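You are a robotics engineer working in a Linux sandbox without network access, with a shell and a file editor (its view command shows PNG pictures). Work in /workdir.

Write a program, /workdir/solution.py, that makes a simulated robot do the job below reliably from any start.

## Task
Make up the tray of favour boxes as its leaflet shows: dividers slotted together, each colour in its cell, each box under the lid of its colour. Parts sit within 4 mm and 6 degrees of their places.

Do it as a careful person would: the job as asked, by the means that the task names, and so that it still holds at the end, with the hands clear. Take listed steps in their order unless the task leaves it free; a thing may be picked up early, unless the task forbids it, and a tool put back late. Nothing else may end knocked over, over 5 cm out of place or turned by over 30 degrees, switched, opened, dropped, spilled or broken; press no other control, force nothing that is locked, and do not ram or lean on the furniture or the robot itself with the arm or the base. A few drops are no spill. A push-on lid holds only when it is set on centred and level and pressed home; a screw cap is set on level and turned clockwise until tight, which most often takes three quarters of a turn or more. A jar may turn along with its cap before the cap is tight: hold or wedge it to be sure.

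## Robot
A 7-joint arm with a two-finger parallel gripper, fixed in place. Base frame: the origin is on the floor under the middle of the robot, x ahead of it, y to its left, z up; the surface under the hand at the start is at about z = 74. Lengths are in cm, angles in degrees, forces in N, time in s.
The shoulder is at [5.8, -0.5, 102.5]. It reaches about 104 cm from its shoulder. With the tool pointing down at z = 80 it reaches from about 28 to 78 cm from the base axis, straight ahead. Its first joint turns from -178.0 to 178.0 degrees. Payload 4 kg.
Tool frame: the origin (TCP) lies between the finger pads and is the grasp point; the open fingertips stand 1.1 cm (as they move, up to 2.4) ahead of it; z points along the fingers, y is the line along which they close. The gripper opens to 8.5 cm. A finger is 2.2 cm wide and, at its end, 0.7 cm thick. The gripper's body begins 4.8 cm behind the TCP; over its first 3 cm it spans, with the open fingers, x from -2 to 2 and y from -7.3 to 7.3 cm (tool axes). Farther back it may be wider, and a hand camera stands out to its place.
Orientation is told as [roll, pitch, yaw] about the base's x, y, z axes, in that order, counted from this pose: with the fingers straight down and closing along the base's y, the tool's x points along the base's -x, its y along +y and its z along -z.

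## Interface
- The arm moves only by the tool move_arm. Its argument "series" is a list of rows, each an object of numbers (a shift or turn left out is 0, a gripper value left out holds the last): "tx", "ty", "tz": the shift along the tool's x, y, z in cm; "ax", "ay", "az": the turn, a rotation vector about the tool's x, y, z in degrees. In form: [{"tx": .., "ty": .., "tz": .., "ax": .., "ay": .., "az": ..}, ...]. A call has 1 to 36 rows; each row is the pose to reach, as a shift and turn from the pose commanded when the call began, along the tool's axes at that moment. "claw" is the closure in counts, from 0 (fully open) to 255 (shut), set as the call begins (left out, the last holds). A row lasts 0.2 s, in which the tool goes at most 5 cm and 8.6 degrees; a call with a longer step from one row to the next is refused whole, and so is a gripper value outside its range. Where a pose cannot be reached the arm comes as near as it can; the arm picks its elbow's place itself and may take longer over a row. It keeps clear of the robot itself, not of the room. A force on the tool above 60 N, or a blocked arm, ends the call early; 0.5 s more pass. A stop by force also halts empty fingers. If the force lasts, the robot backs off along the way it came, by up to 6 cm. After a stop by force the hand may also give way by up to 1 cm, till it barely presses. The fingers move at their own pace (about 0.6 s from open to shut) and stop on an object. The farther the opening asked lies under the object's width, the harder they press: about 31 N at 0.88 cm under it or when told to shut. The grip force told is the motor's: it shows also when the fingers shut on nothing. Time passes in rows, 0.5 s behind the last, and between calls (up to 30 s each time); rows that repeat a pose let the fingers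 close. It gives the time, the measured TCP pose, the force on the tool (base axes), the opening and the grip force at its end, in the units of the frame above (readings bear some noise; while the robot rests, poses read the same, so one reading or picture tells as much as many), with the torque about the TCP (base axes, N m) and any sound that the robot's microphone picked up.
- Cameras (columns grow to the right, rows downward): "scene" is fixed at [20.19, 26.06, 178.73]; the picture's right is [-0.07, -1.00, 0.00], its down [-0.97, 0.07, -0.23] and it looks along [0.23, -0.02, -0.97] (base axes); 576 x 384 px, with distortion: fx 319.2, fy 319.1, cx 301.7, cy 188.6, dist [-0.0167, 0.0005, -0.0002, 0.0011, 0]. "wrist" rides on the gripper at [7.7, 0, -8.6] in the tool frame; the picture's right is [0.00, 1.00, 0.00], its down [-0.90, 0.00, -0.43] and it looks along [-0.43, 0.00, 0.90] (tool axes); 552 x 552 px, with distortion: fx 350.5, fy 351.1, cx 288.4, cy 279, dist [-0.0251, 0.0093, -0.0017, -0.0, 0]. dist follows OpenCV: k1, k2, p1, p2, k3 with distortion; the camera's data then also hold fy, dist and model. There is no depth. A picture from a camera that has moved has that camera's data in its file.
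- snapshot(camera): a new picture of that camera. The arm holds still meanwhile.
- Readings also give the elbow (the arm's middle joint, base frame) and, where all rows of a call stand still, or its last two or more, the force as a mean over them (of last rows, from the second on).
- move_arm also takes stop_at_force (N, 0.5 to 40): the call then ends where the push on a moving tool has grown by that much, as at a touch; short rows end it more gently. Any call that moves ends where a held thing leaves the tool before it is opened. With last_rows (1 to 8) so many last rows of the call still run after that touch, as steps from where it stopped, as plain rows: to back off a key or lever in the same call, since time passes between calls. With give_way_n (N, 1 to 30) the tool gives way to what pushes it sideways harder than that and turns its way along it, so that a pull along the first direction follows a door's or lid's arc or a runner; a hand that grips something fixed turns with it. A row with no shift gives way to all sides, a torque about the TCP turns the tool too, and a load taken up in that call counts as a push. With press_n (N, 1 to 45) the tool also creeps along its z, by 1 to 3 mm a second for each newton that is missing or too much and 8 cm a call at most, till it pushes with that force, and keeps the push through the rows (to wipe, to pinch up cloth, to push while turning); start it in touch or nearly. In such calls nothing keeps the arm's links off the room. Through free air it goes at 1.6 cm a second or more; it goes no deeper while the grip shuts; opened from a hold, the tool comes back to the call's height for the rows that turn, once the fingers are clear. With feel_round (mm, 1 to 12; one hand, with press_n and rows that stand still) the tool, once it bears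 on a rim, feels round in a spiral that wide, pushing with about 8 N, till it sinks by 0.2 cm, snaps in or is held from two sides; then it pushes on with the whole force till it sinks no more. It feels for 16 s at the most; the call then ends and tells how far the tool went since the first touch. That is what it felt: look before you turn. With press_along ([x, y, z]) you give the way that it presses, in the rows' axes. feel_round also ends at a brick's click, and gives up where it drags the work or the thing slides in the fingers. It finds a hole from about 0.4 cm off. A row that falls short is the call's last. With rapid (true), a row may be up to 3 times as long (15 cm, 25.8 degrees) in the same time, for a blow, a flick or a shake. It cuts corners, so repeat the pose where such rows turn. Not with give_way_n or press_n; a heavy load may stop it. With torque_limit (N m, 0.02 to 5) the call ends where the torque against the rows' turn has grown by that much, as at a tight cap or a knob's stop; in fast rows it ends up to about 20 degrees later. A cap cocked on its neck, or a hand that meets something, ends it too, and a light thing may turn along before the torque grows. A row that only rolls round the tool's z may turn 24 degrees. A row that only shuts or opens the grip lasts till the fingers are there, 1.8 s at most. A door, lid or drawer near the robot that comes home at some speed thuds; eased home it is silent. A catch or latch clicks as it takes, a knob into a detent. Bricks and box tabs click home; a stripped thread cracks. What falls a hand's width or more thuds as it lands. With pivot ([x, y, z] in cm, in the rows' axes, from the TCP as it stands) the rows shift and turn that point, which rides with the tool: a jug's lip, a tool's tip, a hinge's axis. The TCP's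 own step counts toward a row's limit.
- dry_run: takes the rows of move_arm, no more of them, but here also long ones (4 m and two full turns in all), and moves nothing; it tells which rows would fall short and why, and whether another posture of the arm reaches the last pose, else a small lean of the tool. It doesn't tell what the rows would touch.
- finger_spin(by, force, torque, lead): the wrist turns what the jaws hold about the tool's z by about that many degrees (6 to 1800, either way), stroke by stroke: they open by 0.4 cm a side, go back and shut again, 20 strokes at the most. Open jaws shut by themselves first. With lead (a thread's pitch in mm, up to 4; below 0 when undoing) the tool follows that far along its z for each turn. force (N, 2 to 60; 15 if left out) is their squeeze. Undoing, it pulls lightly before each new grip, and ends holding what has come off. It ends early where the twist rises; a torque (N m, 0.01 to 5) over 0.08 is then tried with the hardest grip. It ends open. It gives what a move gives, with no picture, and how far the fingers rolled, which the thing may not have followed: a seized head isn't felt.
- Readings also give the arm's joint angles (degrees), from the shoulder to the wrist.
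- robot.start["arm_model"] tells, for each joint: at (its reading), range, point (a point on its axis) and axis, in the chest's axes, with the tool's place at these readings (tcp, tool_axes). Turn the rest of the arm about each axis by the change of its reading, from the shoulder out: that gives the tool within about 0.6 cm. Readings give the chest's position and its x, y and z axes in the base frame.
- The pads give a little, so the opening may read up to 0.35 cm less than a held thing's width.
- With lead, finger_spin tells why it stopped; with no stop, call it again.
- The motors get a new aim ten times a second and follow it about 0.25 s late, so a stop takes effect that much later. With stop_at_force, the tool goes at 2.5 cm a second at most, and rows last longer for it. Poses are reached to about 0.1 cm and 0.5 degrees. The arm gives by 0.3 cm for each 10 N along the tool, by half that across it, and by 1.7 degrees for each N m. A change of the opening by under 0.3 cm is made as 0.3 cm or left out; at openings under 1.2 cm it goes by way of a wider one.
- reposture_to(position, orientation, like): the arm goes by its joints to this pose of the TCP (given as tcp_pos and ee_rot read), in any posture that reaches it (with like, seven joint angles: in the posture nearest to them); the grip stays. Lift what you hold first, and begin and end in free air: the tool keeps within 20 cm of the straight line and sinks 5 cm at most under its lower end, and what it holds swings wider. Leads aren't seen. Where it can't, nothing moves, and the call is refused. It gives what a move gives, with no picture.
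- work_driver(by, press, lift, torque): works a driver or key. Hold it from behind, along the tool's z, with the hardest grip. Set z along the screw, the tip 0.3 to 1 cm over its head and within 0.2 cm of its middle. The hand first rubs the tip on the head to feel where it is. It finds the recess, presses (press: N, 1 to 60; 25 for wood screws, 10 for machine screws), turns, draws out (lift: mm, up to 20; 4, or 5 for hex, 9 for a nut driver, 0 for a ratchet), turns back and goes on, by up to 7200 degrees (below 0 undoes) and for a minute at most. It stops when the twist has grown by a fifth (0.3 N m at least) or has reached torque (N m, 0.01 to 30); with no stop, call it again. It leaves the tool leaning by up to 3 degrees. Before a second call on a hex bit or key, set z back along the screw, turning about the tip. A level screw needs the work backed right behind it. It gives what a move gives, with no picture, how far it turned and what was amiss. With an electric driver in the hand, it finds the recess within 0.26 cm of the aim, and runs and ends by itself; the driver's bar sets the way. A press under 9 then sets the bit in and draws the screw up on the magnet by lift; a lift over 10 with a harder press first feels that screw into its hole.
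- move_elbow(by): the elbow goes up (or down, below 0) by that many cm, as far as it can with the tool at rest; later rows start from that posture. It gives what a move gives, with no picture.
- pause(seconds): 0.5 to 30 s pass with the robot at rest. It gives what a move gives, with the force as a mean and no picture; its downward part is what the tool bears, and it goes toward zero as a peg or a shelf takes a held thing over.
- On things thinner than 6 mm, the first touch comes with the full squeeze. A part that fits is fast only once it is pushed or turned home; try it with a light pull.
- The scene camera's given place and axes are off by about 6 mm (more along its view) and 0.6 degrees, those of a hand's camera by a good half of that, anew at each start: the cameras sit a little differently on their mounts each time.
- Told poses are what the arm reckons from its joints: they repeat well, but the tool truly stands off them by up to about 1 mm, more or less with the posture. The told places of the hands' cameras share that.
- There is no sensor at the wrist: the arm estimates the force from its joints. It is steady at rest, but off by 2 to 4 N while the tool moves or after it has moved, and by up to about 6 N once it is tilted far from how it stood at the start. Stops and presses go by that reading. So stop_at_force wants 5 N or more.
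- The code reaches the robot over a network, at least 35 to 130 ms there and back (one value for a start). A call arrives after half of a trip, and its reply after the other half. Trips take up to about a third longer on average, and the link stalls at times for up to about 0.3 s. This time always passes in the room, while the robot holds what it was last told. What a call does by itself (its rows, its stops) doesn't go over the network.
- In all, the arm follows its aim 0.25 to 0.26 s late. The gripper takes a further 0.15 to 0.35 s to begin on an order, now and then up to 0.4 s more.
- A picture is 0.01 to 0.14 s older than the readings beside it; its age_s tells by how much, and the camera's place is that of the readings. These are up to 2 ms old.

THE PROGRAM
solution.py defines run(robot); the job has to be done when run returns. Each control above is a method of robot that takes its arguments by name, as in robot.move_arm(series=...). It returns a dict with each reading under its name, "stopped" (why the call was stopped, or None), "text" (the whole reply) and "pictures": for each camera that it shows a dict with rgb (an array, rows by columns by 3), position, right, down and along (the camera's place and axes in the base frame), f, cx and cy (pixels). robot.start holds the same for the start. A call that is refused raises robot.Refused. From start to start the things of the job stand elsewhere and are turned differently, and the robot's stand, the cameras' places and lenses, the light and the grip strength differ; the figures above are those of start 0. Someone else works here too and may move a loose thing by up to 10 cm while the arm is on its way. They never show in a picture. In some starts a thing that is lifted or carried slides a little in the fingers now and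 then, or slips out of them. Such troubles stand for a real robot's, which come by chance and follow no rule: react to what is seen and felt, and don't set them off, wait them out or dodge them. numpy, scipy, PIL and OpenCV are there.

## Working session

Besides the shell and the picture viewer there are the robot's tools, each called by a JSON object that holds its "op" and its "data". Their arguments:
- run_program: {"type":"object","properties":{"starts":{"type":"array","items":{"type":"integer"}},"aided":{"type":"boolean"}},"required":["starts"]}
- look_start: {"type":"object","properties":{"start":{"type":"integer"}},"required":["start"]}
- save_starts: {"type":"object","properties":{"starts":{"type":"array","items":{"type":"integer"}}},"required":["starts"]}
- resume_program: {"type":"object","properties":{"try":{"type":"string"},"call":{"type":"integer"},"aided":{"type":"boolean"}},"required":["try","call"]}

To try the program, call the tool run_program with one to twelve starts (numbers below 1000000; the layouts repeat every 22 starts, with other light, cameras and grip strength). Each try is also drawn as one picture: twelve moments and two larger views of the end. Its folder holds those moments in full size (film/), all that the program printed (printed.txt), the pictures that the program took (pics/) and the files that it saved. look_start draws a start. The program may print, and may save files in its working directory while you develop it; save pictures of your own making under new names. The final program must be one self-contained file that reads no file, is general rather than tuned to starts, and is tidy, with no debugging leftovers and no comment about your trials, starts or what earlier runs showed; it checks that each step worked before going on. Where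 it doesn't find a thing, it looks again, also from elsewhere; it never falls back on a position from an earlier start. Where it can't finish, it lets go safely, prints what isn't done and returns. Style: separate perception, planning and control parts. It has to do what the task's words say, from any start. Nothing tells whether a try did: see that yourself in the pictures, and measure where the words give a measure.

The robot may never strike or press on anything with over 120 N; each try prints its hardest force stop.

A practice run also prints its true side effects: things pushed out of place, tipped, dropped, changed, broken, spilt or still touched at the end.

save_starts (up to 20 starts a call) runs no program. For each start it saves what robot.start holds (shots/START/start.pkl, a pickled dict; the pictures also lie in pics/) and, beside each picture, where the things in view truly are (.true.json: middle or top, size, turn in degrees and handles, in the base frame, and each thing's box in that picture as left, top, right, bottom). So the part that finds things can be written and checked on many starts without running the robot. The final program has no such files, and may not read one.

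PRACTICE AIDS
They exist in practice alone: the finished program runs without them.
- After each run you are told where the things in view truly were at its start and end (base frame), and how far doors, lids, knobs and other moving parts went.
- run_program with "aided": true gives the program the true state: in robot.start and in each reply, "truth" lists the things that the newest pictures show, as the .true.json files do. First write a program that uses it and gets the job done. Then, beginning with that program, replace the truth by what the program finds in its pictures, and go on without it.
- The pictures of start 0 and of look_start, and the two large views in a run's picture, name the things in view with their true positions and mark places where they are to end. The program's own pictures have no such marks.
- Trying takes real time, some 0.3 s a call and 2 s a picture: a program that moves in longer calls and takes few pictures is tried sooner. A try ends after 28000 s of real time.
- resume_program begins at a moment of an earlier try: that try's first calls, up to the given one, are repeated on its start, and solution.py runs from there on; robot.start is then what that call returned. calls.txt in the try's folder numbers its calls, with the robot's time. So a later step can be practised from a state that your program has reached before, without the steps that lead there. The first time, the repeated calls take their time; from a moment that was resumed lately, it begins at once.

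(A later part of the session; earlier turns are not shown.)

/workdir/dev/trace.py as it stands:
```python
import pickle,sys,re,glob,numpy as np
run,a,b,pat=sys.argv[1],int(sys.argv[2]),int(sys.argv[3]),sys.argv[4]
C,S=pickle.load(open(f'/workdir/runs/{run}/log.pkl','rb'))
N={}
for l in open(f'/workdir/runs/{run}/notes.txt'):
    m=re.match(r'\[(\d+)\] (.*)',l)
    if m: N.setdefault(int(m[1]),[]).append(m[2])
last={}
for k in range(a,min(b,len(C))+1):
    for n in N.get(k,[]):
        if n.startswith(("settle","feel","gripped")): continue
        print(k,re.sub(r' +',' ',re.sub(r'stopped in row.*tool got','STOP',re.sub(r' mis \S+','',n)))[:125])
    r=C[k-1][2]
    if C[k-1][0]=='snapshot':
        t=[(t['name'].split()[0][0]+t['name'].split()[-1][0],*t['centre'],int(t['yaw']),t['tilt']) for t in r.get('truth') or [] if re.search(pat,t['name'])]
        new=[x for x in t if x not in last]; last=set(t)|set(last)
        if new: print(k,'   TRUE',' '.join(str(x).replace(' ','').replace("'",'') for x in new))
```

```bash
cd /workdir && cat src/b_vision.py src/c_detect.py
```

```text
# ======================================================================================
# Perception: pictures, and fitting a shape's edges to them
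# ======================================================================================

EDGE_NOISE = 0.7    # px for one edge sample; large, because the samples of an edge err together
RESTING = (3.0, 3.0, 0.01, 0.02, 0.02, 20.0)    # how free a pose is: x, y, z, then the turns


def told_camera(picture):
    u, _, vt = np.linalg.svd(np.array([picture[k] for k in ("right", "down", "along")]).T)
    return Pose(picture["position"], u @ vt)


class View:
    """One picture with its camera; `mount` corrects the camera's told place and axes."""

    def __init__(self, picture, hand=None, mount=np.zeros(6)):
        self.told = told_camera(picture)
        self.focal = np.array([picture["f"], picture.get("fy", picture["f"])])
        self.centre = np.array([picture["cx"], picture["cy"]])
        self.distortion = np.array(picture.get("dist", np.zeros(5)), float)
        self.rgb = cv2.GaussianBlur(picture["rgb"].astype(np.float32), (0, 0), 0.6)
        self.size = np.array(self.rgb.shape[1::-1])
        smooth = cv2.blur(self.rgb, (5, 1))
        self.grain = float(np.median(np.linalg.norm(smooth[1:] - smooth[:-1], axis=2)))
        self.hand = hand
        self.set_mount(mount)

    def set_mount(self, mount):
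        self.camera = self.told @ Pose(mount[:3], Rotation.from_rotvec(mount[3:], degrees=True).as_matrix())

    def project(self, points):
        local = self.camera.local(points)
        depth = np.maximum(local[..., 2], 1e-3)
        x, y = np.clip(local[..., 0] / depth, -2, 2), np.clip(local[..., 1] / depth, -2, 2)
        k1, k2, p1, p2, k3 = self.distortion
        r = x * x + y * y
        scale = 1 + r * (k1 + r * (k2 + r * k3))
        return np.stack([x * scale + 2 * p1 * x * y + p2 * (r + 2 * x * x),
                         y * scale + p1 * (r + 2 * y * y) + 2 * p2 * x * y], -1) * self.focal + self.centre

    def sensitivity(self, points, normals):
        """Pixels moved along each normal for each cm that its point moves (one 3-vector a point)."""
        base = self.project(points)
        return np.stack([((self.project(points + 0.01 * axis) - base) * normals).sum(1) * 100
                         for axis in np.eye(3)], 1)

    def framed(self, pixels, border):
        return ((pixels > border) & (pixels < self.size - 1 - border)).all(-1)

    def sample(self, pixels):
        pixels = pixels.astype(np.float32)
        return cv2.remap(self.rgb, pixels[..., 0], pixels[..., 1], cv2.INTER_CUBIC,
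                         borderMode=cv2.BORDER_REPLICATE)

    def shows(self, points, body=None, others=()):
        """Which points are in the picture and not behind their own body, the others or the hand."""
        seen = self.framed(self.project(points), 5)
        screens = [(other, 0.04) for other in others] + [(body, -0.004), (self.hand, 0.1)]
        for screen, margin in screens:
            if screen is not None and seen.any():
                seen[seen] = ~screen.hides(points[seen], self.camera.t, margin)
        return seen

    def colours(self, body, probe, others=()):
        """The colours at those of a body's probes that face the camera well enough."""
        points = body.pose.apply(body.shape.probes[probe])
        seen = self.shows(points, body, others)
        if probe == "paint":
            for shift in 0.012 * np.linalg.norm(body.middle - self.camera.t) * self.camera.R.T[:2]:
                seen &= ~body.hides(points, self.camera.t + 8 * shift, -0.004)
                seen &= ~body.hides(points, self.camera.t - 8 * shift, -0.004)
        return self.sample(self.project(points[seen])[None])[0] if seen.any() else np.zeros((0, 3))


class Trace:
    """The picture's gradient across every visible edge sample of a body."""

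    def __init__(self, view, body, others, reach):
        shape = body.shape
        points = body.points()
        pixels = view.project(points)
        ahead = view.project(points + 0.01 * shape.tangents @ body.pose.R.T) - pixels
        scale = view.focal[0] / np.linalg.norm(points - view.camera.t, axis=1)
        long_enough = np.linalg.norm(ahead, axis=1) * 100 > 0.2 * scale
        self.view = view
        self.index = np.flatnonzero(view.shows(points, body, others) & long_enough)
        self.pixels = pixels[self.index]
        self.weights = body.weights()[self.index]
        self.lines = np.c_[shape.points, np.abs(shape.tangents)][self.index]
        tangents = unit(ahead[self.index])
        self.normals = tangents[:, ::-1] * [1, -1]
        steps = np.arange(-2 * np.ceil(reach) - 1, 2 * np.ceil(reach) + 2) / 2
        self.steps = steps[1:-1]
        self.gradient, self.glare = np.zeros((0, len(self.steps))), np.zeros(0, bool)
        if len(self.index):
            line = self.pixels[:, None] + steps[:, None] * self.normals[:, None]
            profile = np.mean([view.sample(line + k * tangents[:, None]) for k in (-2, -1, 0, 1, 2)], 0)
            self.gradient = np.linalg.norm(profile[:, 2:] - profile[:, :-2], axis=2)
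            self.glare = (profile.min(2) > 247).any(1)

    def nearest_edges(self, spread):
        """For each sample: the offset (px) of the likeliest edge nearby, and whether there is one."""
        g, steps = self.gradient, self.steps
        peak = (g[:, 1:-1] >= g[:, :-2]) & (g[:, 1:-1] > g[:, 2:])
        peak &= g[:, 1:-1] > max(3.0, 2.5 * self.view.grain)
        merit = peak * np.sqrt(g[:, 1:-1]) * np.exp(-0.5 * (steps[1:-1] / spread) ** 2)
        row, best = np.arange(len(g)), merit.argmax(1) + 1
        before, at, after = g[row, best - 1], g[row, best], g[row, best + 1]
        fraction = 0.25 * (before - after) / np.minimum(before - 2 * at + after, -1e-6)
        return steps[best] + np.clip(fraction, -0.5, 0.5), peak.any(1)

    def hits(self, tolerance):
        """How well each sample lies on an edge (0 to 1).

        An overexposed face spreads beyond its true outline, and often one edge of a thin rim is lost.
        """
        offset, found = self.nearest_edges(1.0)
        hit = found & (np.abs(offset) < tolerance + 1.0 * self.glare)
        distance, nearest = cKDTree(self.lines).query(self.lines, 2)
        return np.maximum(hit, 0.7 * (distance[:, 1] < 0.3) * hit[nearest[:, 1] % len(hit)])


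def pose_jacobian(view, body, index, normals, frame):
    """Pixels along the normals per cm of shift and per degree of turn, in the given frame."""
    points = body.pose.apply(body.shape.points[index])
    rate = view.sensitivity(points, normals)
    return np.c_[rate @ frame.R, np.radians(np.cross(points - frame.t, rate) @ frame.R)]


def displaced(body, step, frame):
    spin = Rotation.from_rotvec(frame.R @ step[3:], degrees=True).as_matrix()
    pose = Pose(spin @ (body.pose.t - frame.t) + frame.t + frame.R @ step[:3], spin @ body.pose.R)
    return Body(body.shape, pose)


def search(view, body, ranges, others=(), frame=None):
    """The best match of the body's edges on a grid of displacements: ranges are {freedom: reach}."""
    frame = frame or Pose(body.middle)
    trace = Trace(view, body, others, 1)
    if len(trace.index) < 8:
        return body
    jacobian = pose_jacobian(view, body, trace.index, trace.normals, frame)[:, list(ranges)]
    swing = np.abs(jacobian) * list(ranges.values())
    trace = Trace(view, body, others, min(swing.sum(1).max() + 1, 70))
    counts = np.clip(np.ceil(swing.max(0) / 0.9), 1, 11)
    grid = np.array(list(itertools.product(*[np.linspace(-r, r, 2 * int(n) + 1)
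                                             for r, n in zip(ranges.values(), counts)])))
    coarseness = max((swing.max(0) / counts).max(), 1.0)
    strength = (trace.gradient / (trace.gradient + 6 + 4 * view.grain)).astype(np.float32)
    strength = cv2.dilate(strength, np.ones((1, 2 * int(coarseness - 0.5) + 1)))
    strength -= 0.5 * cv2.blur(strength, (int(12 * coarseness) + 1, 1))
    column = np.rint((grid @ jacobian.T - trace.steps[0]) * 2).astype(np.int32)
    column = np.clip(column, 0, len(trace.steps) - 1)
    merit = strength[np.arange(len(strength)), column] @ trace.weights
    merit -= 0.01 * trace.weights.sum() * ((grid / list(ranges.values())) ** 2).sum(1)
    step = np.zeros(6)
    step[list(ranges)] = grid[merit.argmax()]
    body = displaced(body, step, frame)
    if coarseness > 1.3:
        return search(view, body, {k: 1.6 * r / n for (k, r), n in zip(ranges.items(), counts)}, others, frame)
    return body


def refine(views, body, freedom=RESTING, others=(), frame=None):
    """Robust least-squares fit of the body's edges; `freedom` is the spread allowed about its pose."""
    frame = frame or Pose(body.middle)
    prior = 1 / np.square(freedom)
    total = np.zeros(6)
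    fitted = body
    for spread in (1.5, 1.0, 0.8):
        traces = [trace for trace in (Trace(view, fitted, others, 3) for view in views) if len(trace.index)]
        if not traces:
            break
        jacobian = np.vstack([pose_jacobian(t.view, fitted, t.index, t.normals, frame) for t in traces])
        offset, found = (np.concatenate(part) for part in zip(*[t.nearest_edges(spread) for t in traces]))
        weight = np.concatenate([t.weights for t in traces]) * found / EDGE_NOISE ** 2
        step = np.zeros(6)
        for _ in range(4):
            robust = weight / (1 + ((offset - jacobian @ step) / (0.55 * spread)) ** 2)
            step = np.linalg.solve(jacobian.T @ (jacobian * robust[:, None]) + np.diag(prior),
                                   jacobian.T @ (robust * offset) - prior * total)
        total += step
        fitted = displaced(body, total, frame)
    return fitted


def support(view, body, others=()):
    """How well the picture bears a body out: (share of its visible edges found, share of it in view)."""
    trace = Trace(view, body, others, 3)
    main = (body.weights() == 1) & ~body.hides(body.points(), view.camera.t, -0.004)
    in_view = main[trace.index].sum() / max(main.sum(), 1)
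    if len(trace.index) < 8:
        return 0.0, in_view
    return float(np.average(trace.hits(0.9), weights=trace.weights ** 2)), in_view


# ======================================================================================
# Perception: finding the parts and telling their colours
# ======================================================================================


class Plan:
    """A picture redrawn as a map of one level plane."""

    def __init__(self, view, height, middle, radius, cell):
        self.middle, self.cell, self.height = np.array(middle[:2], float), cell, height
        self.half = int(radius / cell)
        axis = np.arange(-self.half, self.half + 1) * cell
        x, y = np.meshgrid(axis + self.middle[0], axis + self.middle[1])
        points = np.dstack([x, y, np.full_like(x, height)])
        self.rgb = view.sample(view.project(points))
        coarse = points[::3, ::3]
        valid = view.shows(coarse.reshape(-1, 3)).reshape(coarse.shape[:2]).astype(np.uint8)
        valid = cv2.resize(valid, x.shape[::-1], interpolation=cv2.INTER_NEAREST)
        self.valid = cv2.erode(valid, np.ones((5, 5))).astype(np.float32)

    def place(self, column, row, yaw=0.0):
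        offset = turn("z", yaw)[:2, :2] @ (np.array([column, row]) - self.half) * self.cell
        return self.middle + offset

    def turned(self, image, yaw):
        matrix = cv2.getRotationMatrix2D((self.half, self.half), yaw, 1)
        return cv2.warpAffine(image, matrix, image.shape[1::-1])


def shifted(image, right, down):
    return cv2.warpAffine(image, np.float32([[1, 0, -right], [0, 1, -down]]), image.shape[1::-1])


def rectangles(view, length, width, height, middle, radius, count):
    """Places (x, y, yaw) where a level rectangle of that size may lie, the likeliest first."""
    cell = max(0.03 * width, 0.11, radius / 190)
    plan = Plan(view, height, middle, radius, cell)
    smooth = cv2.GaussianBlur(plan.rgb, (0, 0), 0.8)
    gx, gy = (cv2.Sobel(smooth, cv2.CV_32F, dx, 1 - dx, scale=1 / 4) for dx in (1, 0))
    xx, yy, xy = ((a * b).sum(2) for a, b in ((gx, gx), (gy, gy), (gx, gy)))
    energy = np.sqrt(xx + yy) + 1e-3
    gain = plan.valid / (energy * (energy + 5 + 3 * view.grain))
    cos2, sin2 = (xx - yy) * gain, 2 * xy * gain
    best = np.zeros(xx.shape, np.float32)
    best_yaw = np.zeros(xx.shape, np.float32)
    step = 5 if length < 8 else 2.5
    for yaw in np.arange(0, 90, step):
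        angle = np.radians(2 * yaw)
        across = plan.turned(cos2 * np.float32(np.cos(angle)) + sin2 * np.float32(np.sin(angle)), yaw)
        across = np.sign(across) * np.maximum(np.abs(across) - 0.15, 0)
        for a, b, extra in ((length, width, 0), (width, length, 90))[:1 + (length != width)]:
            ends = cv2.blur(np.maximum(across, 0), (1, max(int(0.85 * b / cell), 1)))
            sides = cv2.blur(np.maximum(-across, 0), (max(int(0.85 * a / cell), 1), 1))
            four = [shifted(ends, s * a / 2 / cell, 0) for s in (-1, 1)]
            four += [shifted(sides, 0, s * b / 2 / cell) for s in (-1, 1)]
            score = plan.turned(np.prod(np.array(four) + 0.06, 0), -yaw)
            best_yaw[score > best] = yaw + extra
            best = np.maximum(best, score)
    peaks = (best == cv2.dilate(best, np.ones((7, 7)))) & (best > 0.2 ** 4)
    rows, columns = np.nonzero(peaks)
    order = np.argsort(-best[rows, columns])[:count]
    return [(*plan.place(columns[k], rows[k]), float(best_yaw[rows[k], columns[k]])) for k in order]


# Paints against the bare table, on a face that looks up: log(R/G), log(B/G), log brightness.
PAINTS = {"red": (0.99, 0.07, -0.85), "yellow": (0.22, -1.14, -0.35), "green": (-0.55, -0.41, -0.8),
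          "pink": (0.39, 0.09, -0.08), "blue": (-0.32, 0.62, -0.72), "white": (0.0, 0.0, 0.15),
          "brown": (0.24, -0.37, -0.5)}


def tint(rgb, white):
    level = np.log((np.maximum(rgb, 0) + 6) / (white + 6))
    return np.stack([level[..., 0] - level[..., 1], level[..., 2] - level[..., 1], level.mean(-1)], -1)


def table_colour(view, middle, radius):
    """The colour of the bare table round a place: the cooler, brighter part of what lies there."""
    angles = np.radians(np.arange(0, 360, 6))
    ring = np.vstack([np.c_[middle[0] + r * np.cos(angles), middle[1] + r * np.sin(angles),
                            np.full(len(angles), TABLE_Z)] for r in (radius + 1.5, radius + 3, radius + 5)])
    ring = ring[view.shows(ring)]
    colours = view.sample(view.project(ring)[None])[0] if len(ring) > 10 else view.rgb[::9, ::9].reshape(-1, 3)
    colours = colours[colours.min(1) >= np.percentile(colours.min(1), 35)]
    order = np.argsort(colours[:, 2] / (colours[:, 0] + 1))
    return np.median(colours[order[int(0.4 * len(order)):int(0.9 * len(order)) + 1]], 0)


def paint_misfit(tints, paint, faintest=0.7, shade=0.0):
    """How unlike a paint the tints are (about 1 is near); blur and shade make a paint look fainter."""
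    hue, brightness = np.array(PAINTS[paint][:2]), PAINTS[paint][2] - shade
    strength = np.clip(tints[..., :2] @ hue / max(hue @ hue, 1e-6), faintest, 1.25)
    off_hue = np.linalg.norm(tints[..., :2] - strength[..., None] * hue, axis=-1)
    off_brightness = np.maximum(np.abs(tints[..., 2] - brightness) - 0.22, 0)
    return np.hypot(off_hue / (0.06 + 0.06 * np.linalg.norm(hue)), off_brightness / 0.15)


def appearance(view, body, others=()):
    """(paint, misfit): the paint that a body placed here would have, and how badly the colours fit."""
    white = table_colour(view, body.middle, np.hypot(*body.shape.size[:2]) / 2)
    tints = {probe: tint(view.colours(body, probe, others), white) for probe in body.shape.probes}
    paint = tints["paint"]
    if body.shape not in (BOX, LID):
        if len(paint) < 4:
            return "brown", np.inf
        paint[:, 2] = PAINTS["brown"][2]
        return "brown", float(np.percentile(paint_misfit(paint, "brown", 0.6), 75))
    side_share = 0.3 if body.shape is BOX or body.pose.tilt > 45 else 0.1
    if len(paint) >= 5:
        misfits = {c: np.percentile(paint_misfit(paint, c, 0.7 - side_share, side_share), 60) for c in COLOURS}
    elif len(tints.get("rim", ())) >= 5:
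        misfits = {c: np.median(paint_misfit(tints["rim"], c, 0.25)) + 0.5 for c in COLOURS}
    else:
        return None, np.inf
    colour = min(misfits, key=misfits.get)
    misfit = misfits[colour]
    if len(tints.get("lining", ())) >= 4:
        lining, hue = tints["lining"], np.array(PAINTS[colour][:2])
        glow = np.clip(lining[:, :2] @ hue / max(hue @ hue, 1e-6), 0, 0.25)[:, None] * hue
        misfit = max(misfit, np.percentile(np.linalg.norm(lining[:, :2] - glow, axis=1), 70) / 0.07,
                     (np.median(lining[:, 2]) + 0.25) / 0.05)
    if len(tints.get("emblem", ())) >= 4 and colour not in ("yellow", "white"):
        contrast = np.linalg.norm(tints["emblem"] - np.median(paint, 0), axis=1)
        misfit = max(misfit, (0.3 - np.percentile(contrast, 75)) / 0.07)
    return colour, float(misfit)


class Sighting:
    """A body found in a picture, with its paint and how well the picture bears it out."""

    def __init__(self, view, body, others=()):
        self.view, self.body = view, body
        self.support, self.in_view = support(view, body, others)
        self.colour, self.misfit = appearance(view, body, others)
        self.merit = self.support - 0.06 * self.misfit - 0.2 * (1 - self.in_view)

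    @property
    def sound(self):
        return self.support > 0.5 and self.misfit < 2.2 and self.in_view > 0.4


def track(view, body, reach, others=(), freedom=RESTING, turn_reach=4.0):
    """The body fitted anew within `reach` of where it was."""
    return refine([view], search(view, body, {0: reach, 1: reach, 5: turn_reach}, others), freedom, others)


def overlap(a, b):
    """Whether two bodies would stand in each other's place."""
    gap = np.linalg.norm(a.middle[:2] - b.middle[:2])
    return gap < 0.42 * (min(a.shape.size[:2]) + min(b.shape.size[:2]))


def find_standing(view, shapes, middle, radius, freedom=RESTING):
    """Sightings of the given shapes standing on the table, the best first, none in another's place."""
    sightings = []
    for shape in shapes:
        count = 14 if shape in (BOX, LID) else 3
        reach, turns = (1.2, (0, 90)) if shape is RACK else (0.3, (0,))
        for x, y, yaw in rectangles(view, *shape.size[:2], TABLE_Z + shape.size[2], middle, radius, count):
            for body in (Body(shape, Pose.flat(x, y, TABLE_Z, yaw + extra)) for extra in turns):
                if appearance(view, body)[1] < 4:
                    sightings.append(Sighting(view, track(view, body, reach, freedom=freedom)))
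    kept = []
    for sighting in sorted((s for s in sightings if s.sound), key=lambda s: -s.merit):
        if not any(overlap(sighting.body, other.body) for other in kept):
            kept.append(sighting)
    return kept


def find_racked(view, rack):
    """Sightings of the dividers that stand in the rack's grooves."""
    sightings = []
    for groove in (-1, 0, 1):
        pose = rack.pose @ Pose((0, groove * RACK_PITCH, RACK_FLOOR))
        for shape in (LONG, SHORT):
            body = Body(shape, pose)
            body = search(view, body, {0: 1.2, 1: 0.15, 5: 1.0}, [rack], Pose(body.middle, pose.R))
            sighting = Sighting(view, refine([view], body, others=[rack]), [rack])
            ends = sighting.body.pose.apply([(s * (shape.size[0] / 2 - 0.3), 0, DIVIDER_HEIGHT) for s in (-1, 1)])
            ends = tint(view.sample(view.project(ends)[None])[0], table_colour(view, rack.middle, 8))
            if sighting.sound and sighting.support > 0.6 and (ends[:, 1] < -0.12).all():
                sightings.append(sighting)
                break
    return sightings


def read_leaflet(view, middle, facing):
    """(merit, the leaflet's pose, its colour plan) from the panel that shows the tray from above.

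    The panel's six squares are sought on the leaflet's slope, for every place and heading.
    """
    pitch, panel = 2.97, (14.9, 6.15)
    rise, run = np.sin(np.radians(LEAFLET_SLOPE)), np.cos(np.radians(LEAFLET_SLOPE))
    white = table_colour(view, middle, 6)
    spots = [(du, dv) for du in (-0.55, 0.55) for dv in (-0.55, 0.55)]
    fits = {}
    for v in sorted({row * pitch + dv for row in (0.5, -0.5) for _, dv in spots}):
        plan = Plan(view, TABLE_Z + LEAFLET_FOOT + (panel[1] + v) * rise, middle, 36, 0.3)
        tints = tint(plan.rgb, white)
        fits[v] = np.dstack([np.exp(-0.1 * paint_misfit(tints, c, 0.5, 0.15) ** 2) * plan.valid for c in COLOURS])
    best = (0.0, None, None)
    for yaw in facing + np.arange(-48, 49, 3):
        axes = turn("z", yaw)[:2, :2] / plan.cell
        cells = np.array([np.min([shifted_channels(fits[row * pitch + dv],
                                                   axes @ (column * pitch + du, (row * pitch + dv) * run))
                                  for du, dv in spots], 0) for row in (0.5, -0.5) for column in (-1, 0, 1)])
        score = cells.max(0).mean(-1) * cells.max(-1).mean(0)
        row, column = np.unravel_index(score.argmax(), score.shape)
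        if score[row, column] > best[0]:
            foot = plan.place(column, row) - turn("z", yaw)[:2, :2] @ (panel[0], panel[1] * run)
            chosen = cells[:, row, column]
            picks = linear_sum_assignment(-chosen)[1]
            merit = float(score[row, column]) if chosen[np.arange(6), picks].min() > 0.25 else 0.0
            if merit > best[0]:
                pose = Pose((*foot, TABLE_Z + LEAFLET_FOOT), turn("z", yaw) @ turn("x", LEAFLET_SLOPE))
                best = (merit, pose, [COLOURS[k] for k in picks])
    return best


def shifted_channels(image, shift):
    return np.roll(image, np.rint(-shift[::-1]).astype(int), (0, 1))
```

{"op": "run_program", "data": {"starts": [66,75,69,44,45,46,47,48], "aided": true}}

```text
start 66: the program ran to its end; ended at 1447 s after 728 calls; force stops 0; side effects: none; picture: runs/021_start66/film.png
truly, at the start (base frame, cm): brown favour tray middle [43.8, 16.0, 75.2], turned -89.0 degrees; long slotted divider middle [58.7, 36.3, 76.1], turned -51.0 degrees; short slotted divider middle [52.8, 31.6, 76.1], turned -51.0 degrees; short slotted divider middle [55.7, 33.9, 76.1], turned -51.0 degrees; red favour box middle [37.0, 47.0, 76.0], turned -143.0 degrees; red favour box lid middle [64.5, 14.9, 74.8], turned 138.0 degrees; yellow favour box middle [28.5, 24.1, 76.0], turned -9.0 degrees; yellow favour box lid middle [53.2, -3.4, 74.8], turned -154.0 degrees; green favour box middle [35.4, 28.2, 76.0], turned -57.0 degrees; green favour box lid middle [80.3, 7.0, 74.8], turned -65.0 degrees; pink favour box middle [26.7, 46.6, 76.0], turned 73.0 degrees; pink favour box lid middle [77.7, 21.9, 74.8], turned 109.0 degrees; blue favour box middle [20.0, 37.5, 76.0], turned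 -96.0 degrees; blue favour box lid middle [77.4, -9.1, 74.8], turned -86.0 degrees; white favour box middle [45.3, 41.9, 76.0], turned -170.0 degrees; white favour box lid middle [59.9, 2.3, 74.8], turned -36.0 degrees
truly, at the end (base frame, cm): brown favour tray middle [44.2, 16.6, 75.2], turned -89.0 degrees; short slotted divider middle [44.2, 19.3, 75.4], turned 2.0 degrees; red favour box lid middle [46.9, 22.1, 77.7], turned 91.0 degrees; yellow favour box lid middle [47.1, 16.7, 77.7], turned -89.0 degrees; green favour box lid middle [47.2, 11.2, 77.7], turned 1.0 degrees; pink favour box lid middle [41.5, 21.9, 77.7], turned -179.0 degrees; blue favour box lid middle [41.7, 16.6, 77.7], turned -89.0 degrees; white favour box lid middle [41.8, 11.0, 77.7], turned -179.0 degrees; divider rack middle [56.0, 34.2, 74.7], turned -51.0 degrees; favour tray leaflet middle [67.9, 51.8, 87.3], turned -46.0 degrees
DONE {'first short divider': 4, 'long divider': 1, 'second short divider': 1, 'red box': 1, 'green box': 1, 'pink lid': 2, 'white lid': 1}

start 75: the program ran to its end; ended at 933 s after 465 calls; force stops 0; side effects: none; picture: runs/021_start75/film.png
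truly, at the start (base frame, cm): brown favour tray middle [48.9, 8.6, 75.2], turned 140.0 degrees; long slotted divider middle [64.4, 33.3, 76.1], turned -31.0 degrees; short slotted divider middle [60.5, 26.8, 76.1], turned -31.0 degrees; short slotted divider middle [62.4, 30.1, 76.1], turned -31.0 degrees; red favour box middle [39.1, 35.1, 76.0], turned 150.0 degrees; red favour box lid middle [84.5, 16.5, 74.8], turned 40.0 degrees; yellow favour box middle [48.9, 27.6, 76.0], turned -21.0 degrees; yellow favour box lid middle [72.4, -12.8, 74.8], turned 142.0 degrees; green favour box middle [31.7, 31.6, 76.0], turned -115.0 degrees; green favour box lid middle [76.9, 22.4, 74.8], turned 2.0 degrees; pink favour box middle [44.0, 46.3, 76.0], turned -37.0 degrees; pink favour box lid middle [63.3, 16.2, 74.8], turned -46.0 degrees; blue favour box middle [24.9, 38.9, 76.0], turned 84.0 degrees; blue favour box lid middle [70.6, 10.7, 74.8], turned 172.0 degrees; white favour box middle [55.2, 20.0, 76.0], turned -66.0 degrees; white favour box lid middle [73.3, 0.3, 74.8], turned -12.0 degrees
truly, at the end (base frame, cm): brown favour tray middle [48.7, 8.1, 75.2], turned 140.0 degrees; long slotted divider middle [48.7, 8.1, 75.4], turned -40.0 degrees; red favour box lid middle [46.3, 13.6, 77.7], turned -40.0 degrees; yellow favour box lid middle [50.4, 10.2, 77.7], turned 140.0 degrees; green favour box lid middle [54.6, 6.6, 77.7], turned -40.0 degrees; pink favour box lid middle [42.8, 9.4, 77.7], turned 140.0 degrees; blue favour box lid middle [47.0, 5.9, 77.7], turned 50.0 degrees; white favour box lid middle [51.1, 2.5, 77.7], turned -130.0 degrees; divider rack middle [62.4, 30.0, 74.7], turned -31.0 degrees
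DONE {'green box': 1, 'pink box': 1, 'green lid': 1, 'pink lid': 1, 'blue lid': 1}

start 69: the program ran to its end; ended at 937 s after 492 calls; force stops 0; side effects: none; picture: runs/021_start69/film.png
truly, at the start (base frame, cm): brown favour tray middle [38.5, 31.6, 75.2], turned 40.0 degrees; long slotted divider middle [52.3, 47.8, 76.1], turned -51.0 degrees; short slotted divider middle [46.4, 43.0, 76.1], turned -51.0 degrees; short slotted divider middle [49.4, 45.4, 76.1], turned -51.0 degrees; red favour box middle [18.5, 44.8, 76.0], turned 138.0 degrees; red favour box lid middle [44.6, 14.3, 74.8], turned 72.0 degrees; yellow favour box middle [22.4, 34.2, 76.0], turned -110.0 degrees; yellow favour box lid middle [63.2, 3.9, 74.8], turned 121.0 degrees; green favour box middle [35.0, 55.6, 76.0], turned 77.0 degrees; green favour box lid middle [54.6, 12.3, 74.8], turned -42.0 degrees; pink favour box middle [30.0, 64.4, 76.0], turned 158.0 degrees; pink favour box lid middle [73.0, 30.9, 74.8], turned -158.0 degrees; blue favour box middle [9.9, 52.7, 76.0], turned 177.0 degrees; blue favour box lid middle [49.6, 24.8, 74.8], turned -32.0 degrees; white favour box middle [31.4, 46.2, 76.0], turned -76.0 degrees; white favour box lid middle [59.5, 19.3, 74.8], turned 69.0 degrees
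truly, at the end (base frame, cm): brown favour tray middle [38.5, 31.3, 75.2], turned 40.0 degrees; short slotted divider middle [36.3, 29.6, 75.4], turned -51.0 degrees; red favour box lid middle [32.5, 30.0, 77.7], turned -141.0 degrees; yellow favour box lid middle [36.7, 33.4, 77.7], turned 129.0 degrees; green favour box lid middle [41.0, 36.8, 77.7], turned -51.0 degrees; pink favour box lid middle [35.9, 25.7, 77.7], turned -141.0 degrees; blue favour box lid middle [40.1, 29.2, 77.7], turned 39.0 degrees; white favour box lid middle [44.4, 32.6, 77.7], turned 129.0 degrees; divider rack middle [49.3, 45.4, 74.7], turned -51.0 degrees; favour tray leaflet middle [61.7, 59.2, 87.3], turned -46.0 degrees
DONE {'second short divider': 3, 'red box': 1, 'pink box': 1, 'pink lid': 1}

start 44: the program ran to its end; ended at 1367 s after 680 calls; force stops 0; side effects: none; picture: runs/021_start44/film.png
truly, at the start (base frame, cm): brown favour tray middle [43.8, 16.0, 75.2], turned -89.0 degrees; long slotted divider middle [58.7, 36.3, 76.1], turned -51.0 degrees; short slotted divider middle [52.8, 31.6, 76.1], turned -51.0 degrees; short slotted divider middle [55.7, 33.9, 76.1], turned -51.0 degrees; red favour box middle [37.0, 47.0, 76.0], turned -143.0 degrees; red favour box lid middle [64.5, 14.9, 74.8], turned 138.0 degrees; yellow favour box middle [28.5, 24.1, 76.0], turned -9.0 degrees; yellow favour box lid middle [53.2, -3.4, 74.8], turned -154.0 degrees; green favour box middle [35.4, 28.2, 76.0], turned -57.0 degrees; green favour box lid middle [80.3, 7.0, 74.8], turned -65.0 degrees; pink favour box middle [26.7, 46.6, 76.0], turned 73.0 degrees; pink favour box lid middle [77.7, 21.9, 74.8], turned 109.0 degrees; blue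 favour box middle [20.0, 37.5, 76.0], turned -96.0 degrees; blue favour box lid middle [77.4, -9.1, 74.8], turned -86.0 degrees; white favour box middle [45.3, 41.9, 76.0], turned -170.0 degrees; white favour box lid middle [59.9, 2.3, 74.8], turned -36.0 degrees
truly, at the end (base frame, cm): brown favour tray middle [43.8, 15.7, 75.2], turned -90.0 degrees; short slotted divider middle [43.8, 18.3, 75.4], turned 0.0 degrees; red favour box lid middle [46.6, 21.0, 77.7], turned 90.0 degrees; yellow favour box lid middle [46.6, 15.7, 77.7], turned 91.0 degrees; green favour box lid middle [46.6, 10.2, 77.7], turned 0.0 degrees; pink favour box lid middle [41.2, 21.0, 77.7], turned 90.0 degrees; blue favour box lid middle [41.2, 15.6, 77.7], turned -89.0 degrees; white favour box lid middle [41.2, 10.1, 77.7], turned -90.0 degrees; divider rack middle [55.6, 33.9, 74.7], turned -51.0 degrees
DONE {'second short divider': 5, 'pink box': 2, 'blue box': 1, 'yellow lid': 1}

start 45: the program ran to its end; ended at 839 s after 452 calls; force stops 0; side effects: none; picture: runs/021_start45/film.png
truly, at the start (base frame, cm): brown favour tray middle [57.5, 14.5, 75.2], turned -90.0 degrees; long slotted divider middle [74.6, 18.7, 76.1], turned -88.0 degrees; short slotted divider middle [67.0, 18.5, 76.1], turned -88.0 degrees; short slotted divider middle [70.8, 18.6, 76.1], turned -88.0 degrees; red favour box middle [50.0, 50.5, 76.0], turned 147.0 degrees; red favour box lid middle [45.9, 24.8, 74.8], turned 36.0 degrees; yellow favour box middle [65.3, 30.4, 76.0], turned -175.0 degrees; yellow favour box lid middle [50.3, -5.8, 74.8], turned -28.0 degrees; green favour box middle [71.5, 42.5, 76.0], turned 99.0 degrees; green favour box lid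 middle [62.6, -15.0, 74.8], turned 127.0 degrees; pink favour box middle [48.5, 37.2, 76.0], turned 64.0 degrees; pink favour box lid middle [59.9, 0.0, 74.8], turned -123.0 degrees; blue favour box middle [44.0, 11.4, 76.0], turned -143.0 degrees; blue favour box lid middle [70.9, 4.9, 74.8], turned -120.0 degrees; white favour box middle [58.5, 42.9, 76.0], turned -124.0 degrees; white favour box lid middle [71.5, -22.4, 74.8], turned -59.0 degrees
truly, at the end (base frame, cm): brown favour tray middle [57.3, 14.2, 75.2], turned -90.0 degrees; short slotted divider middle [57.3, 17.0, 75.4], turned 180.0 degrees; red favour box lid middle [60.1, 19.7, 77.7], turned 89.0 degrees; yellow favour box lid middle [60.0, 14.2, 77.7], turned 90.0 degrees; green favour box lid middle [60.0, 8.8, 77.7], turned -90.0 degrees; pink favour box lid middle [54.7, 19.6, 77.7], turned 180.0 degrees; blue favour box lid middle [54.6, 14.2, 77.7], turned -90.0 degrees; white favour box lid middle [54.6, 8.8, 77.7], turned 0.0 degrees; divider rack middle [70.9, 18.6, 74.7], turned -88.0 degrees; favour tray leaflet middle [96.1, 16.4, 87.3], turned -88.0 degrees
DONE {'second short divider': 1, 'yellow box': 1, 'blue box': 1, 'red lid': 1}

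start 46: the program ran to its end; ended at 2112 s after 967 calls; force stops 0; side effects: none; picture: runs/021_start46/film.png
truly, at the start (base frame, cm): brown favour tray middle [47.9, 19.9, 75.2], turned 38.0 degrees; long slotted divider middle [66.4, 32.5, 76.1], turned -39.0 degrees; short slotted divider middle [61.6, 26.5, 76.1], turned -39.0 degrees; short slotted divider middle [64.0, 29.5, 76.1], turned -39.0 degrees; red favour box middle [35.1, 40.5, 76.0], turned -39.0 degrees; red favour box lid middle [56.2, 9.6, 74.8], turned 81.0 degrees; yellow favour box middle [25.4, 41.4, 76.0], turned -17.0 degrees; yellow favour box lid middle [84.5, 9.9, 74.8], turned -47.0 degrees; green favour box middle [72.5, 16.8, 76.0], turned -129.0 degrees; green favour box lid middle [73.6, -17.1, 74.8], turned -147.0 degrees; pink favour box middle [51.0, 51.2, 76.0], turned 130.0 degrees; pink favour box lid middle [64.2, 0.0, 74.8], turned 119.0 degrees; blue favour box middle [29.0, 24.9, 76.0], turned -27.0 degrees; blue favour box lid middle [68.8, 9.1, 74.8], turned -123.0 degrees; white favour box middle [44.6, 38.5, 76.0], turned 57.0 degrees; white favour box lid middle [73.8, -4.9, 74.8], turned -166.0 degrees
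truly, at the end (base frame, cm): brown favour tray middle [51.0, 36.8, 75.2], turned 34.0 degrees; long slotted divider middle [51.1, 36.8, 75.4], turned 34.0 degrees; red favour box lid middle [57.2, 37.6, 77.7], turned 34.0 degrees; yellow favour box lid middle [52.5, 34.6, 77.7], turned -146.0 degrees; green favour box lid middle [48.0, 31.5, 77.7], turned -55.0 degrees; pink favour box lid middle [54.0, 42.1, 77.7], turned 124.0 degrees; blue favour box lid middle [49.5, 39.1, 77.7], turned -55.0 degrees; white favour box lid middle [45.1, 36.0, 77.7], turned -145.0 degrees; divider rack middle [64.8, 29.2, 74.7], turned -39.0 degrees; favour tray leaflet middle [84.3, 42.6, 87.3], turned -49.0 degrees
DONE {'long divider': 3, 'first short divider': 3, 'second short divider': 6, 'red box': 1, 'white box': 1, 'red lid': 2, 'yellow lid': 2, 'green lid': 1, 'pink lid': 2}

start 47: the program ran to its end; ended at 706 s after 370 calls; force stops 0; side effects: none; picture: runs/021_start47/film.png
truly, at the start (base frame, cm): brown favour tray middle [38.5, 31.6, 75.2], turned 40.0 degrees; long slotted divider middle [52.3, 47.8, 76.1], turned -51.0 degrees; short slotted divider middle [46.4, 43.0, 76.1], turned -51.0 degrees; short slotted divider middle [49.4, 45.4, 76.1], turned -51.0 degrees; red favour box middle [18.5, 44.8, 76.0], turned 138.0 degrees; red favour box lid middle [44.6, 14.3, 74.8], turned 72.0 degrees; yellow favour box middle [22.4, 34.2, 76.0], turned -110.0 degrees; yellow favour box lid middle [63.2, 3.9, 74.8], turned 121.0 degrees; green favour box middle [35.0, 55.6, 76.0], turned 77.0 degrees; green favour box lid middle [54.6, 12.3, 74.8], turned -42.0 degrees; pink favour box middle [30.0, 64.4, 76.0], turned 158.0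 degrees; pink favour box lid middle [73.0, 30.9, 74.8], turned -158.0 degrees; blue favour box middle [9.9, 52.7, 76.0], turned 177.0 degrees; blue favour box lid middle [49.6, 24.8, 74.8], turned -32.0 degrees; white favour box middle [31.4, 46.2, 76.0], turned -76.0 degrees; white favour box lid middle [59.5, 19.3, 74.8], turned 69.0 degrees
truly, at the end (base frame, cm): brown favour tray middle [38.3, 31.4, 75.2], turned 39.0 degrees; short slotted divider middle [36.2, 29.8, 75.4], turned -51.0 degrees; red favour box lid middle [32.3, 30.2, 77.7], turned -141.0 degrees; yellow favour box lid middle [36.7, 33.7, 77.7], turned 129.0 degrees; green favour box lid middle [40.9, 37.1, 77.7], turned -51.0 degrees; pink favour box lid middle [35.7, 26.0, 77.7], turned -51.0 degrees; blue favour box lid middle [39.9, 29.4, 77.7], turned 39.0 degrees; white favour box lid middle [44.2, 32.9, 77.7], turned 129.0 degrees; divider rack middle [49.3, 45.4, 74.7], turned -51.0 degrees; favour tray leaflet middle [61.7, 59.2, 87.3], turned -46.0 degrees
DONE {'red box': 1, 'pink box': 1}

start 48: the program ran to its end; ended at 1195 s after 454 calls; force stops 0; side effects: fv box green on the floor; picture: runs/021_start48/film.png
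truly, at the start (base frame, cm): brown favour tray middle [49.9, 25.4, 75.2], turned -135.0 degrees; long slotted divider middle [68.4, 43.3, 76.1], turned -47.0 degrees; short slotted divider middle [62.8, 38.1, 76.1], turned -47.0 degrees; short slotted divider middle [65.6, 40.7, 76.1], turned -47.0 degrees; red favour box middle [28.0, 39.6, 76.0], turned 47.0 degrees; red favour box lid middle [74.5, 10.8, 74.8], turned -119.0 degrees; yellow favour box middle [32.4, 31.6, 76.0], turned -55.0 degrees; yellow favour box lid middle [89.8, 16.9, 74.8], turned -126.0 degrees; green favour box middle [36.4, 57.7, 76.0], turned 33.0 degrees; green favour box lid middle [69.3, -4.8, 74.8], turned 26.0 degrees; pink favour box middle [53.0, 48.9, 76.0], turned -146.0 degrees; pink favour box lid middle [63.9, 20.3, 74.8], turned 136.0 degrees; blue favour box middle [49.4, 39.6, 76.0], turned 157.0 degrees; blue favour box lid middle [59.2, 10.7, 74.8], turned 75.0 degrees; white favour box middle [43.0, 51.9, 76.0], turned 44.0 degrees; white favour box lid middle [87.9, 2.6, 74.8], turned -64.0 degrees
truly, at the end (base frame, cm): brown favour tray middle [49.9, 25.5, 75.2], turned -135.0 degrees; long slotted divider middle [49.9, 25.6, 75.4], turned -135.0 degrees; short slotted divider middle [51.8, 27.5, 75.4], turned 135.0 degrees; short slotted divider middle [47.9, 23.6, 75.4], turned -45.0 degrees; red favour box middle [55.6, 27.4, 76.3], turned 45.0 degrees; red favour box lid middle [74.5, 10.8, 74.8], turned -119.0 degrees; yellow favour box middle [51.8, 23.6, 76.3], turned -46.0 degrees; yellow favour box lid middle [89.8, 16.9, 74.8], turned -126.0 degrees; green favour box lid middle [69.3, -4.8, 74.8], turned 26.0 degrees; pink favour box middle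 [53.0, 49.0, 76.0], turned -146.0 degrees; pink favour box lid middle [63.9, 20.3, 74.8], turned 136.0 degrees; blue favour box middle [49.4, 39.7, 76.0], turned 157.0 degrees; blue favour box lid middle [59.2, 10.7, 74.8], turned 75.0 degrees; white favour box middle [43.0, 51.9, 76.0], turned 44.0 degrees; white favour box lid middle [87.9, 2.6, 74.8], turned -64.0 degrees; divider rack middle [65.7, 40.9, 74.7], turned -47.0 degrees
FAILED Unfinished('the green box was not found') {'long divider': 1, 'first short divider': 1, 'second short divider': 1, 'green box': 2}
```

```bash
cd /workdir && python dev/trace.py 021_start46 1 500 'tray' | grep -E "SETBACK|CHAOS|TRUE|=====|STOP|fallen (l|f|s)" | cut -c1-120 | head -70; grep -v "^$" runs/021_start46/printed.txt | head
```

```text
3    TRUE (bt,47.9,19.9,75.2,38,0)
27 ===== long divider (0, array([141.23, -0. , -0. ]), 1.7)
34 CHAOS long divider 11 14
37 SETBACK long divider the jaws are empty
47 fallen long divider 0.84 [49.37 21.19 76.57] 9.18
47 ===== long divider (0, array([-148.72, -9.13, -2.94]), 1.7)
68 ===== first short divider (0, array([141.43, 0. , -0. ]), 1.7)
80 CHAOS first short divider 12 14
83 SETBACK first short divider the jaws are empty
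86    TRUE (bt,47.8,20.1,75.2,38,0)
92 fallen long divider 0.72 [47.9 20.15 75.39] 12.17
102 fallen first short divider 0.71 [50.15 22.19 75.44] 166.08
102 ===== long divider (0, array([-141.86, -0.16, 6.16]), 1.7)
111    TRUE (bt,47.9,20.0,75.2,37,0)
123 ===== first short divider (3, array([-49.1 , -14.71, 14.4 ]), 1.7)
134    TRUE (bt,48.2,20.2,75.2,37,0)
140 ===== first short divider (3, array([-135., -0., -35.]), 1.7)
143 SETBACK first short divider the first short divider is not where it should be
153 fallen first short divider 0.85 [55.04 38.06 74.21] 88.72
153 ===== first short divider (2, array([-137.85, -0. , 0. ]), 3.0)
168 ===== first short divider (1, array([-139.82, -0. , -55. ]), np.float64(3.52))
183 ===== first short divider (0, array([-165., -0., -2.]), 1.7)
198 SETBACK first short divider the long divider is not where it should be
216 fallen long divider 0.69 [48.39 20.14 76.2 ] 15.86
216 ===== long divider (0, array([-143.06, -5.86, 14.76]), 1.7)
225    TRUE (bt,48.0,20.4,80.2,37,15)
227    TRUE (bt,48.0,20.3,94.2,37,14)
229 SETBACK long divider the tray is not where it should be
229    TRUE (bt,48.0,20.3,80.1,37,12)
232    TRUE (bt,51.5,35.7,84.6,30,10)
235 SETBACK long divider the arm cannot hold the pose
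238    TRUE (bt,51.1,35.8,77.4,30,24)
251    TRUE (bt,51.1,36.1,75.2,34,0)
267 fallen long divider 0.84 [54.64 37.91 76.8 ] 11.1
267 ===== long divider (0, array([-134.99, -10.9 , 4.1 ]), 1.7)
289 ===== first short divider (0, array([-60.17, -0.01, -0. ]), 1.7)
289    TRUE (bt,51.1,36.0,75.2,34,0)
313 ===== second short divider (0, array([141.49, 0. , -0. ]), 1.7)
320 CHAOS second short divider 1 20
323 SETBACK second short divider the jaws are empty
332 fallen second short divider 0.7 [64.02 31.14 75.64] 107.86
332 ===== second short divider None
341 SETBACK second short divider the second short divider had to be worked free
350 fallen second short divider 0.7 [65.75 29.98 75.65] 109.88
350 ===== second short divider (2, array([148. , -18.26, 4.1 ]), 3.0)
353 SETBACK second short divider the second short divider is not where it should be
362 fallen second short divider 0.72 [65.76 29.98 75.67] 110.11
362 ===== second short divider (2, array([148.07, -18.22, 4.34]), 3.0)
376 ===== second short divider (1, array([-129.35, -0. , 55. ]), np.float64(3.52))
383 SETBACK second short divider the jaws are empty
394 fallen second short divider 0.79 [71.24 18.11 78.2 ] 88.86
394 ===== second short divider (1, array([-136.44, -0.4 , 53.86]), np.float64(3.52))
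401 SETBACK second short divider the jaws are empty
412 fallen second short divider 0.75 [71.56 17.72 78.18] 89.84
412 ===== second short divider (1, array([-146.88, -0.15, 54.84]), np.float64(3.52))
418 SETBACK second short divider the jaws are empty
429 fallen second short divider 0.76 [72.05 17.05 78.21] 88.9
429 ===== second short divider (1, array([-141.16, -0.24, 53.9 ]), np.float64(3.52))
456 fallen second short divider 0.82 [52.91 20.89 74.15] 93.94
456 ===== second short divider (2, array([105.22, 0. , -0. ]), 3.0)
475 ===== second short divider (1, array([-107.57, 0. , -55. ]), np.float64(3.52))
DONE {'long divider': 3, 'first short divider': 3, 'second short divider': 6, 'red box': 1, 'white box': 1, 'red lid': 2, 'yellow lid': 2, 'green lid': 1, 'pink lid': 2}
```

```bash
cd /workdir && n=$(grep -n "CHAOS green" runs/021_start48/notes.txt | head -1); echo $n; python dev/trace.py 021_start48 1 460 'green favour box$' | grep -E "green box|TRUE" | cut -c1-120 | head -30
```

```text
210:[240] CHAOS green box 0 3
5    TRUE (gb,36.4,57.7,76.0,33,0)
230 ===== green box (0, array([-147.21, 0. , 0. ]), np.float64(6.1))
232 green box sup 1.00 view 1.00 green at [36.55 57.57 73.99] yaw 32.7 d [ 0.33 -0.12 -0.01] r [ 0. -0. -0.07]
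232 SETBACK green box the green box has shifted
232 ===== green box (0, array([-147.28, -0. , 0. ]), np.float64(6.1))
234 green box sup 1.00 view 1.00 green at [36.35 57.65 73.99] yaw 32.9 d [-0.2 0.09 0. ] r [ 0. -0. 0.14]
240 CHAOS green box 0 3
240    TRUE (gb,43.2,15.1,82.0,44,0)
242 SETBACK green box the jaws are empty
246    TRUE (gb,40.5,33.8,2.4,21,90)
252 fallen green box 0.24 [35.98 3.74 77.84] 53.02
262 fallen green box 0.19 [39.48 15.14 77.55] 36.8
272 fallen green box 0.19 [30.77 17.75 76.8 ] 17.4
282 fallen green box 0.22 [36.2 11.62 77.03] 31.97
292 fallen green box 0.26 [68.27 -2.56 77.73] 126.38
302 fallen green box 0.14 [42.8 51.48 77.16] 77.89
312 fallen green box 0.38 [79.05 39.52 77.81] 42.64
322 fallen green box 0.35 [67.72 56.26 77.26] 79.9
332 fallen green box 0.28 [69.94 -4.03 76.84] 93.17
341 fallen green box 0.31 [41.21 48.29 78.5 ] 52.04
351 fallen green box 0.26 [67.83 -5.34 76.09] 179.36
360 fallen green box 0.39 [58.18 67.87 77.56] 63.08
370 fallen green box 0.22 [41.84 51.5 77.09] 30.25
381 fallen green box 0.31 [78.98 39.96 78.16] 49.46
392 fallen green box 0.4 [80.2 39.91 77.25] 33.95
402 fallen green box 0.28 [69.51 -3.95 77.03] 90.16
413 fallen green box 0.26 [70.83 -3.04 77.06] 113.65
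424 fallen green box 0.4 [68.13 54.74 77.58] 29.63
434 fallen green box 0.16 [42.72 52.16 77.46] 81.38
442 fallen green box 0.37 [ 96.63 -18.96 77.36] 49.18
```

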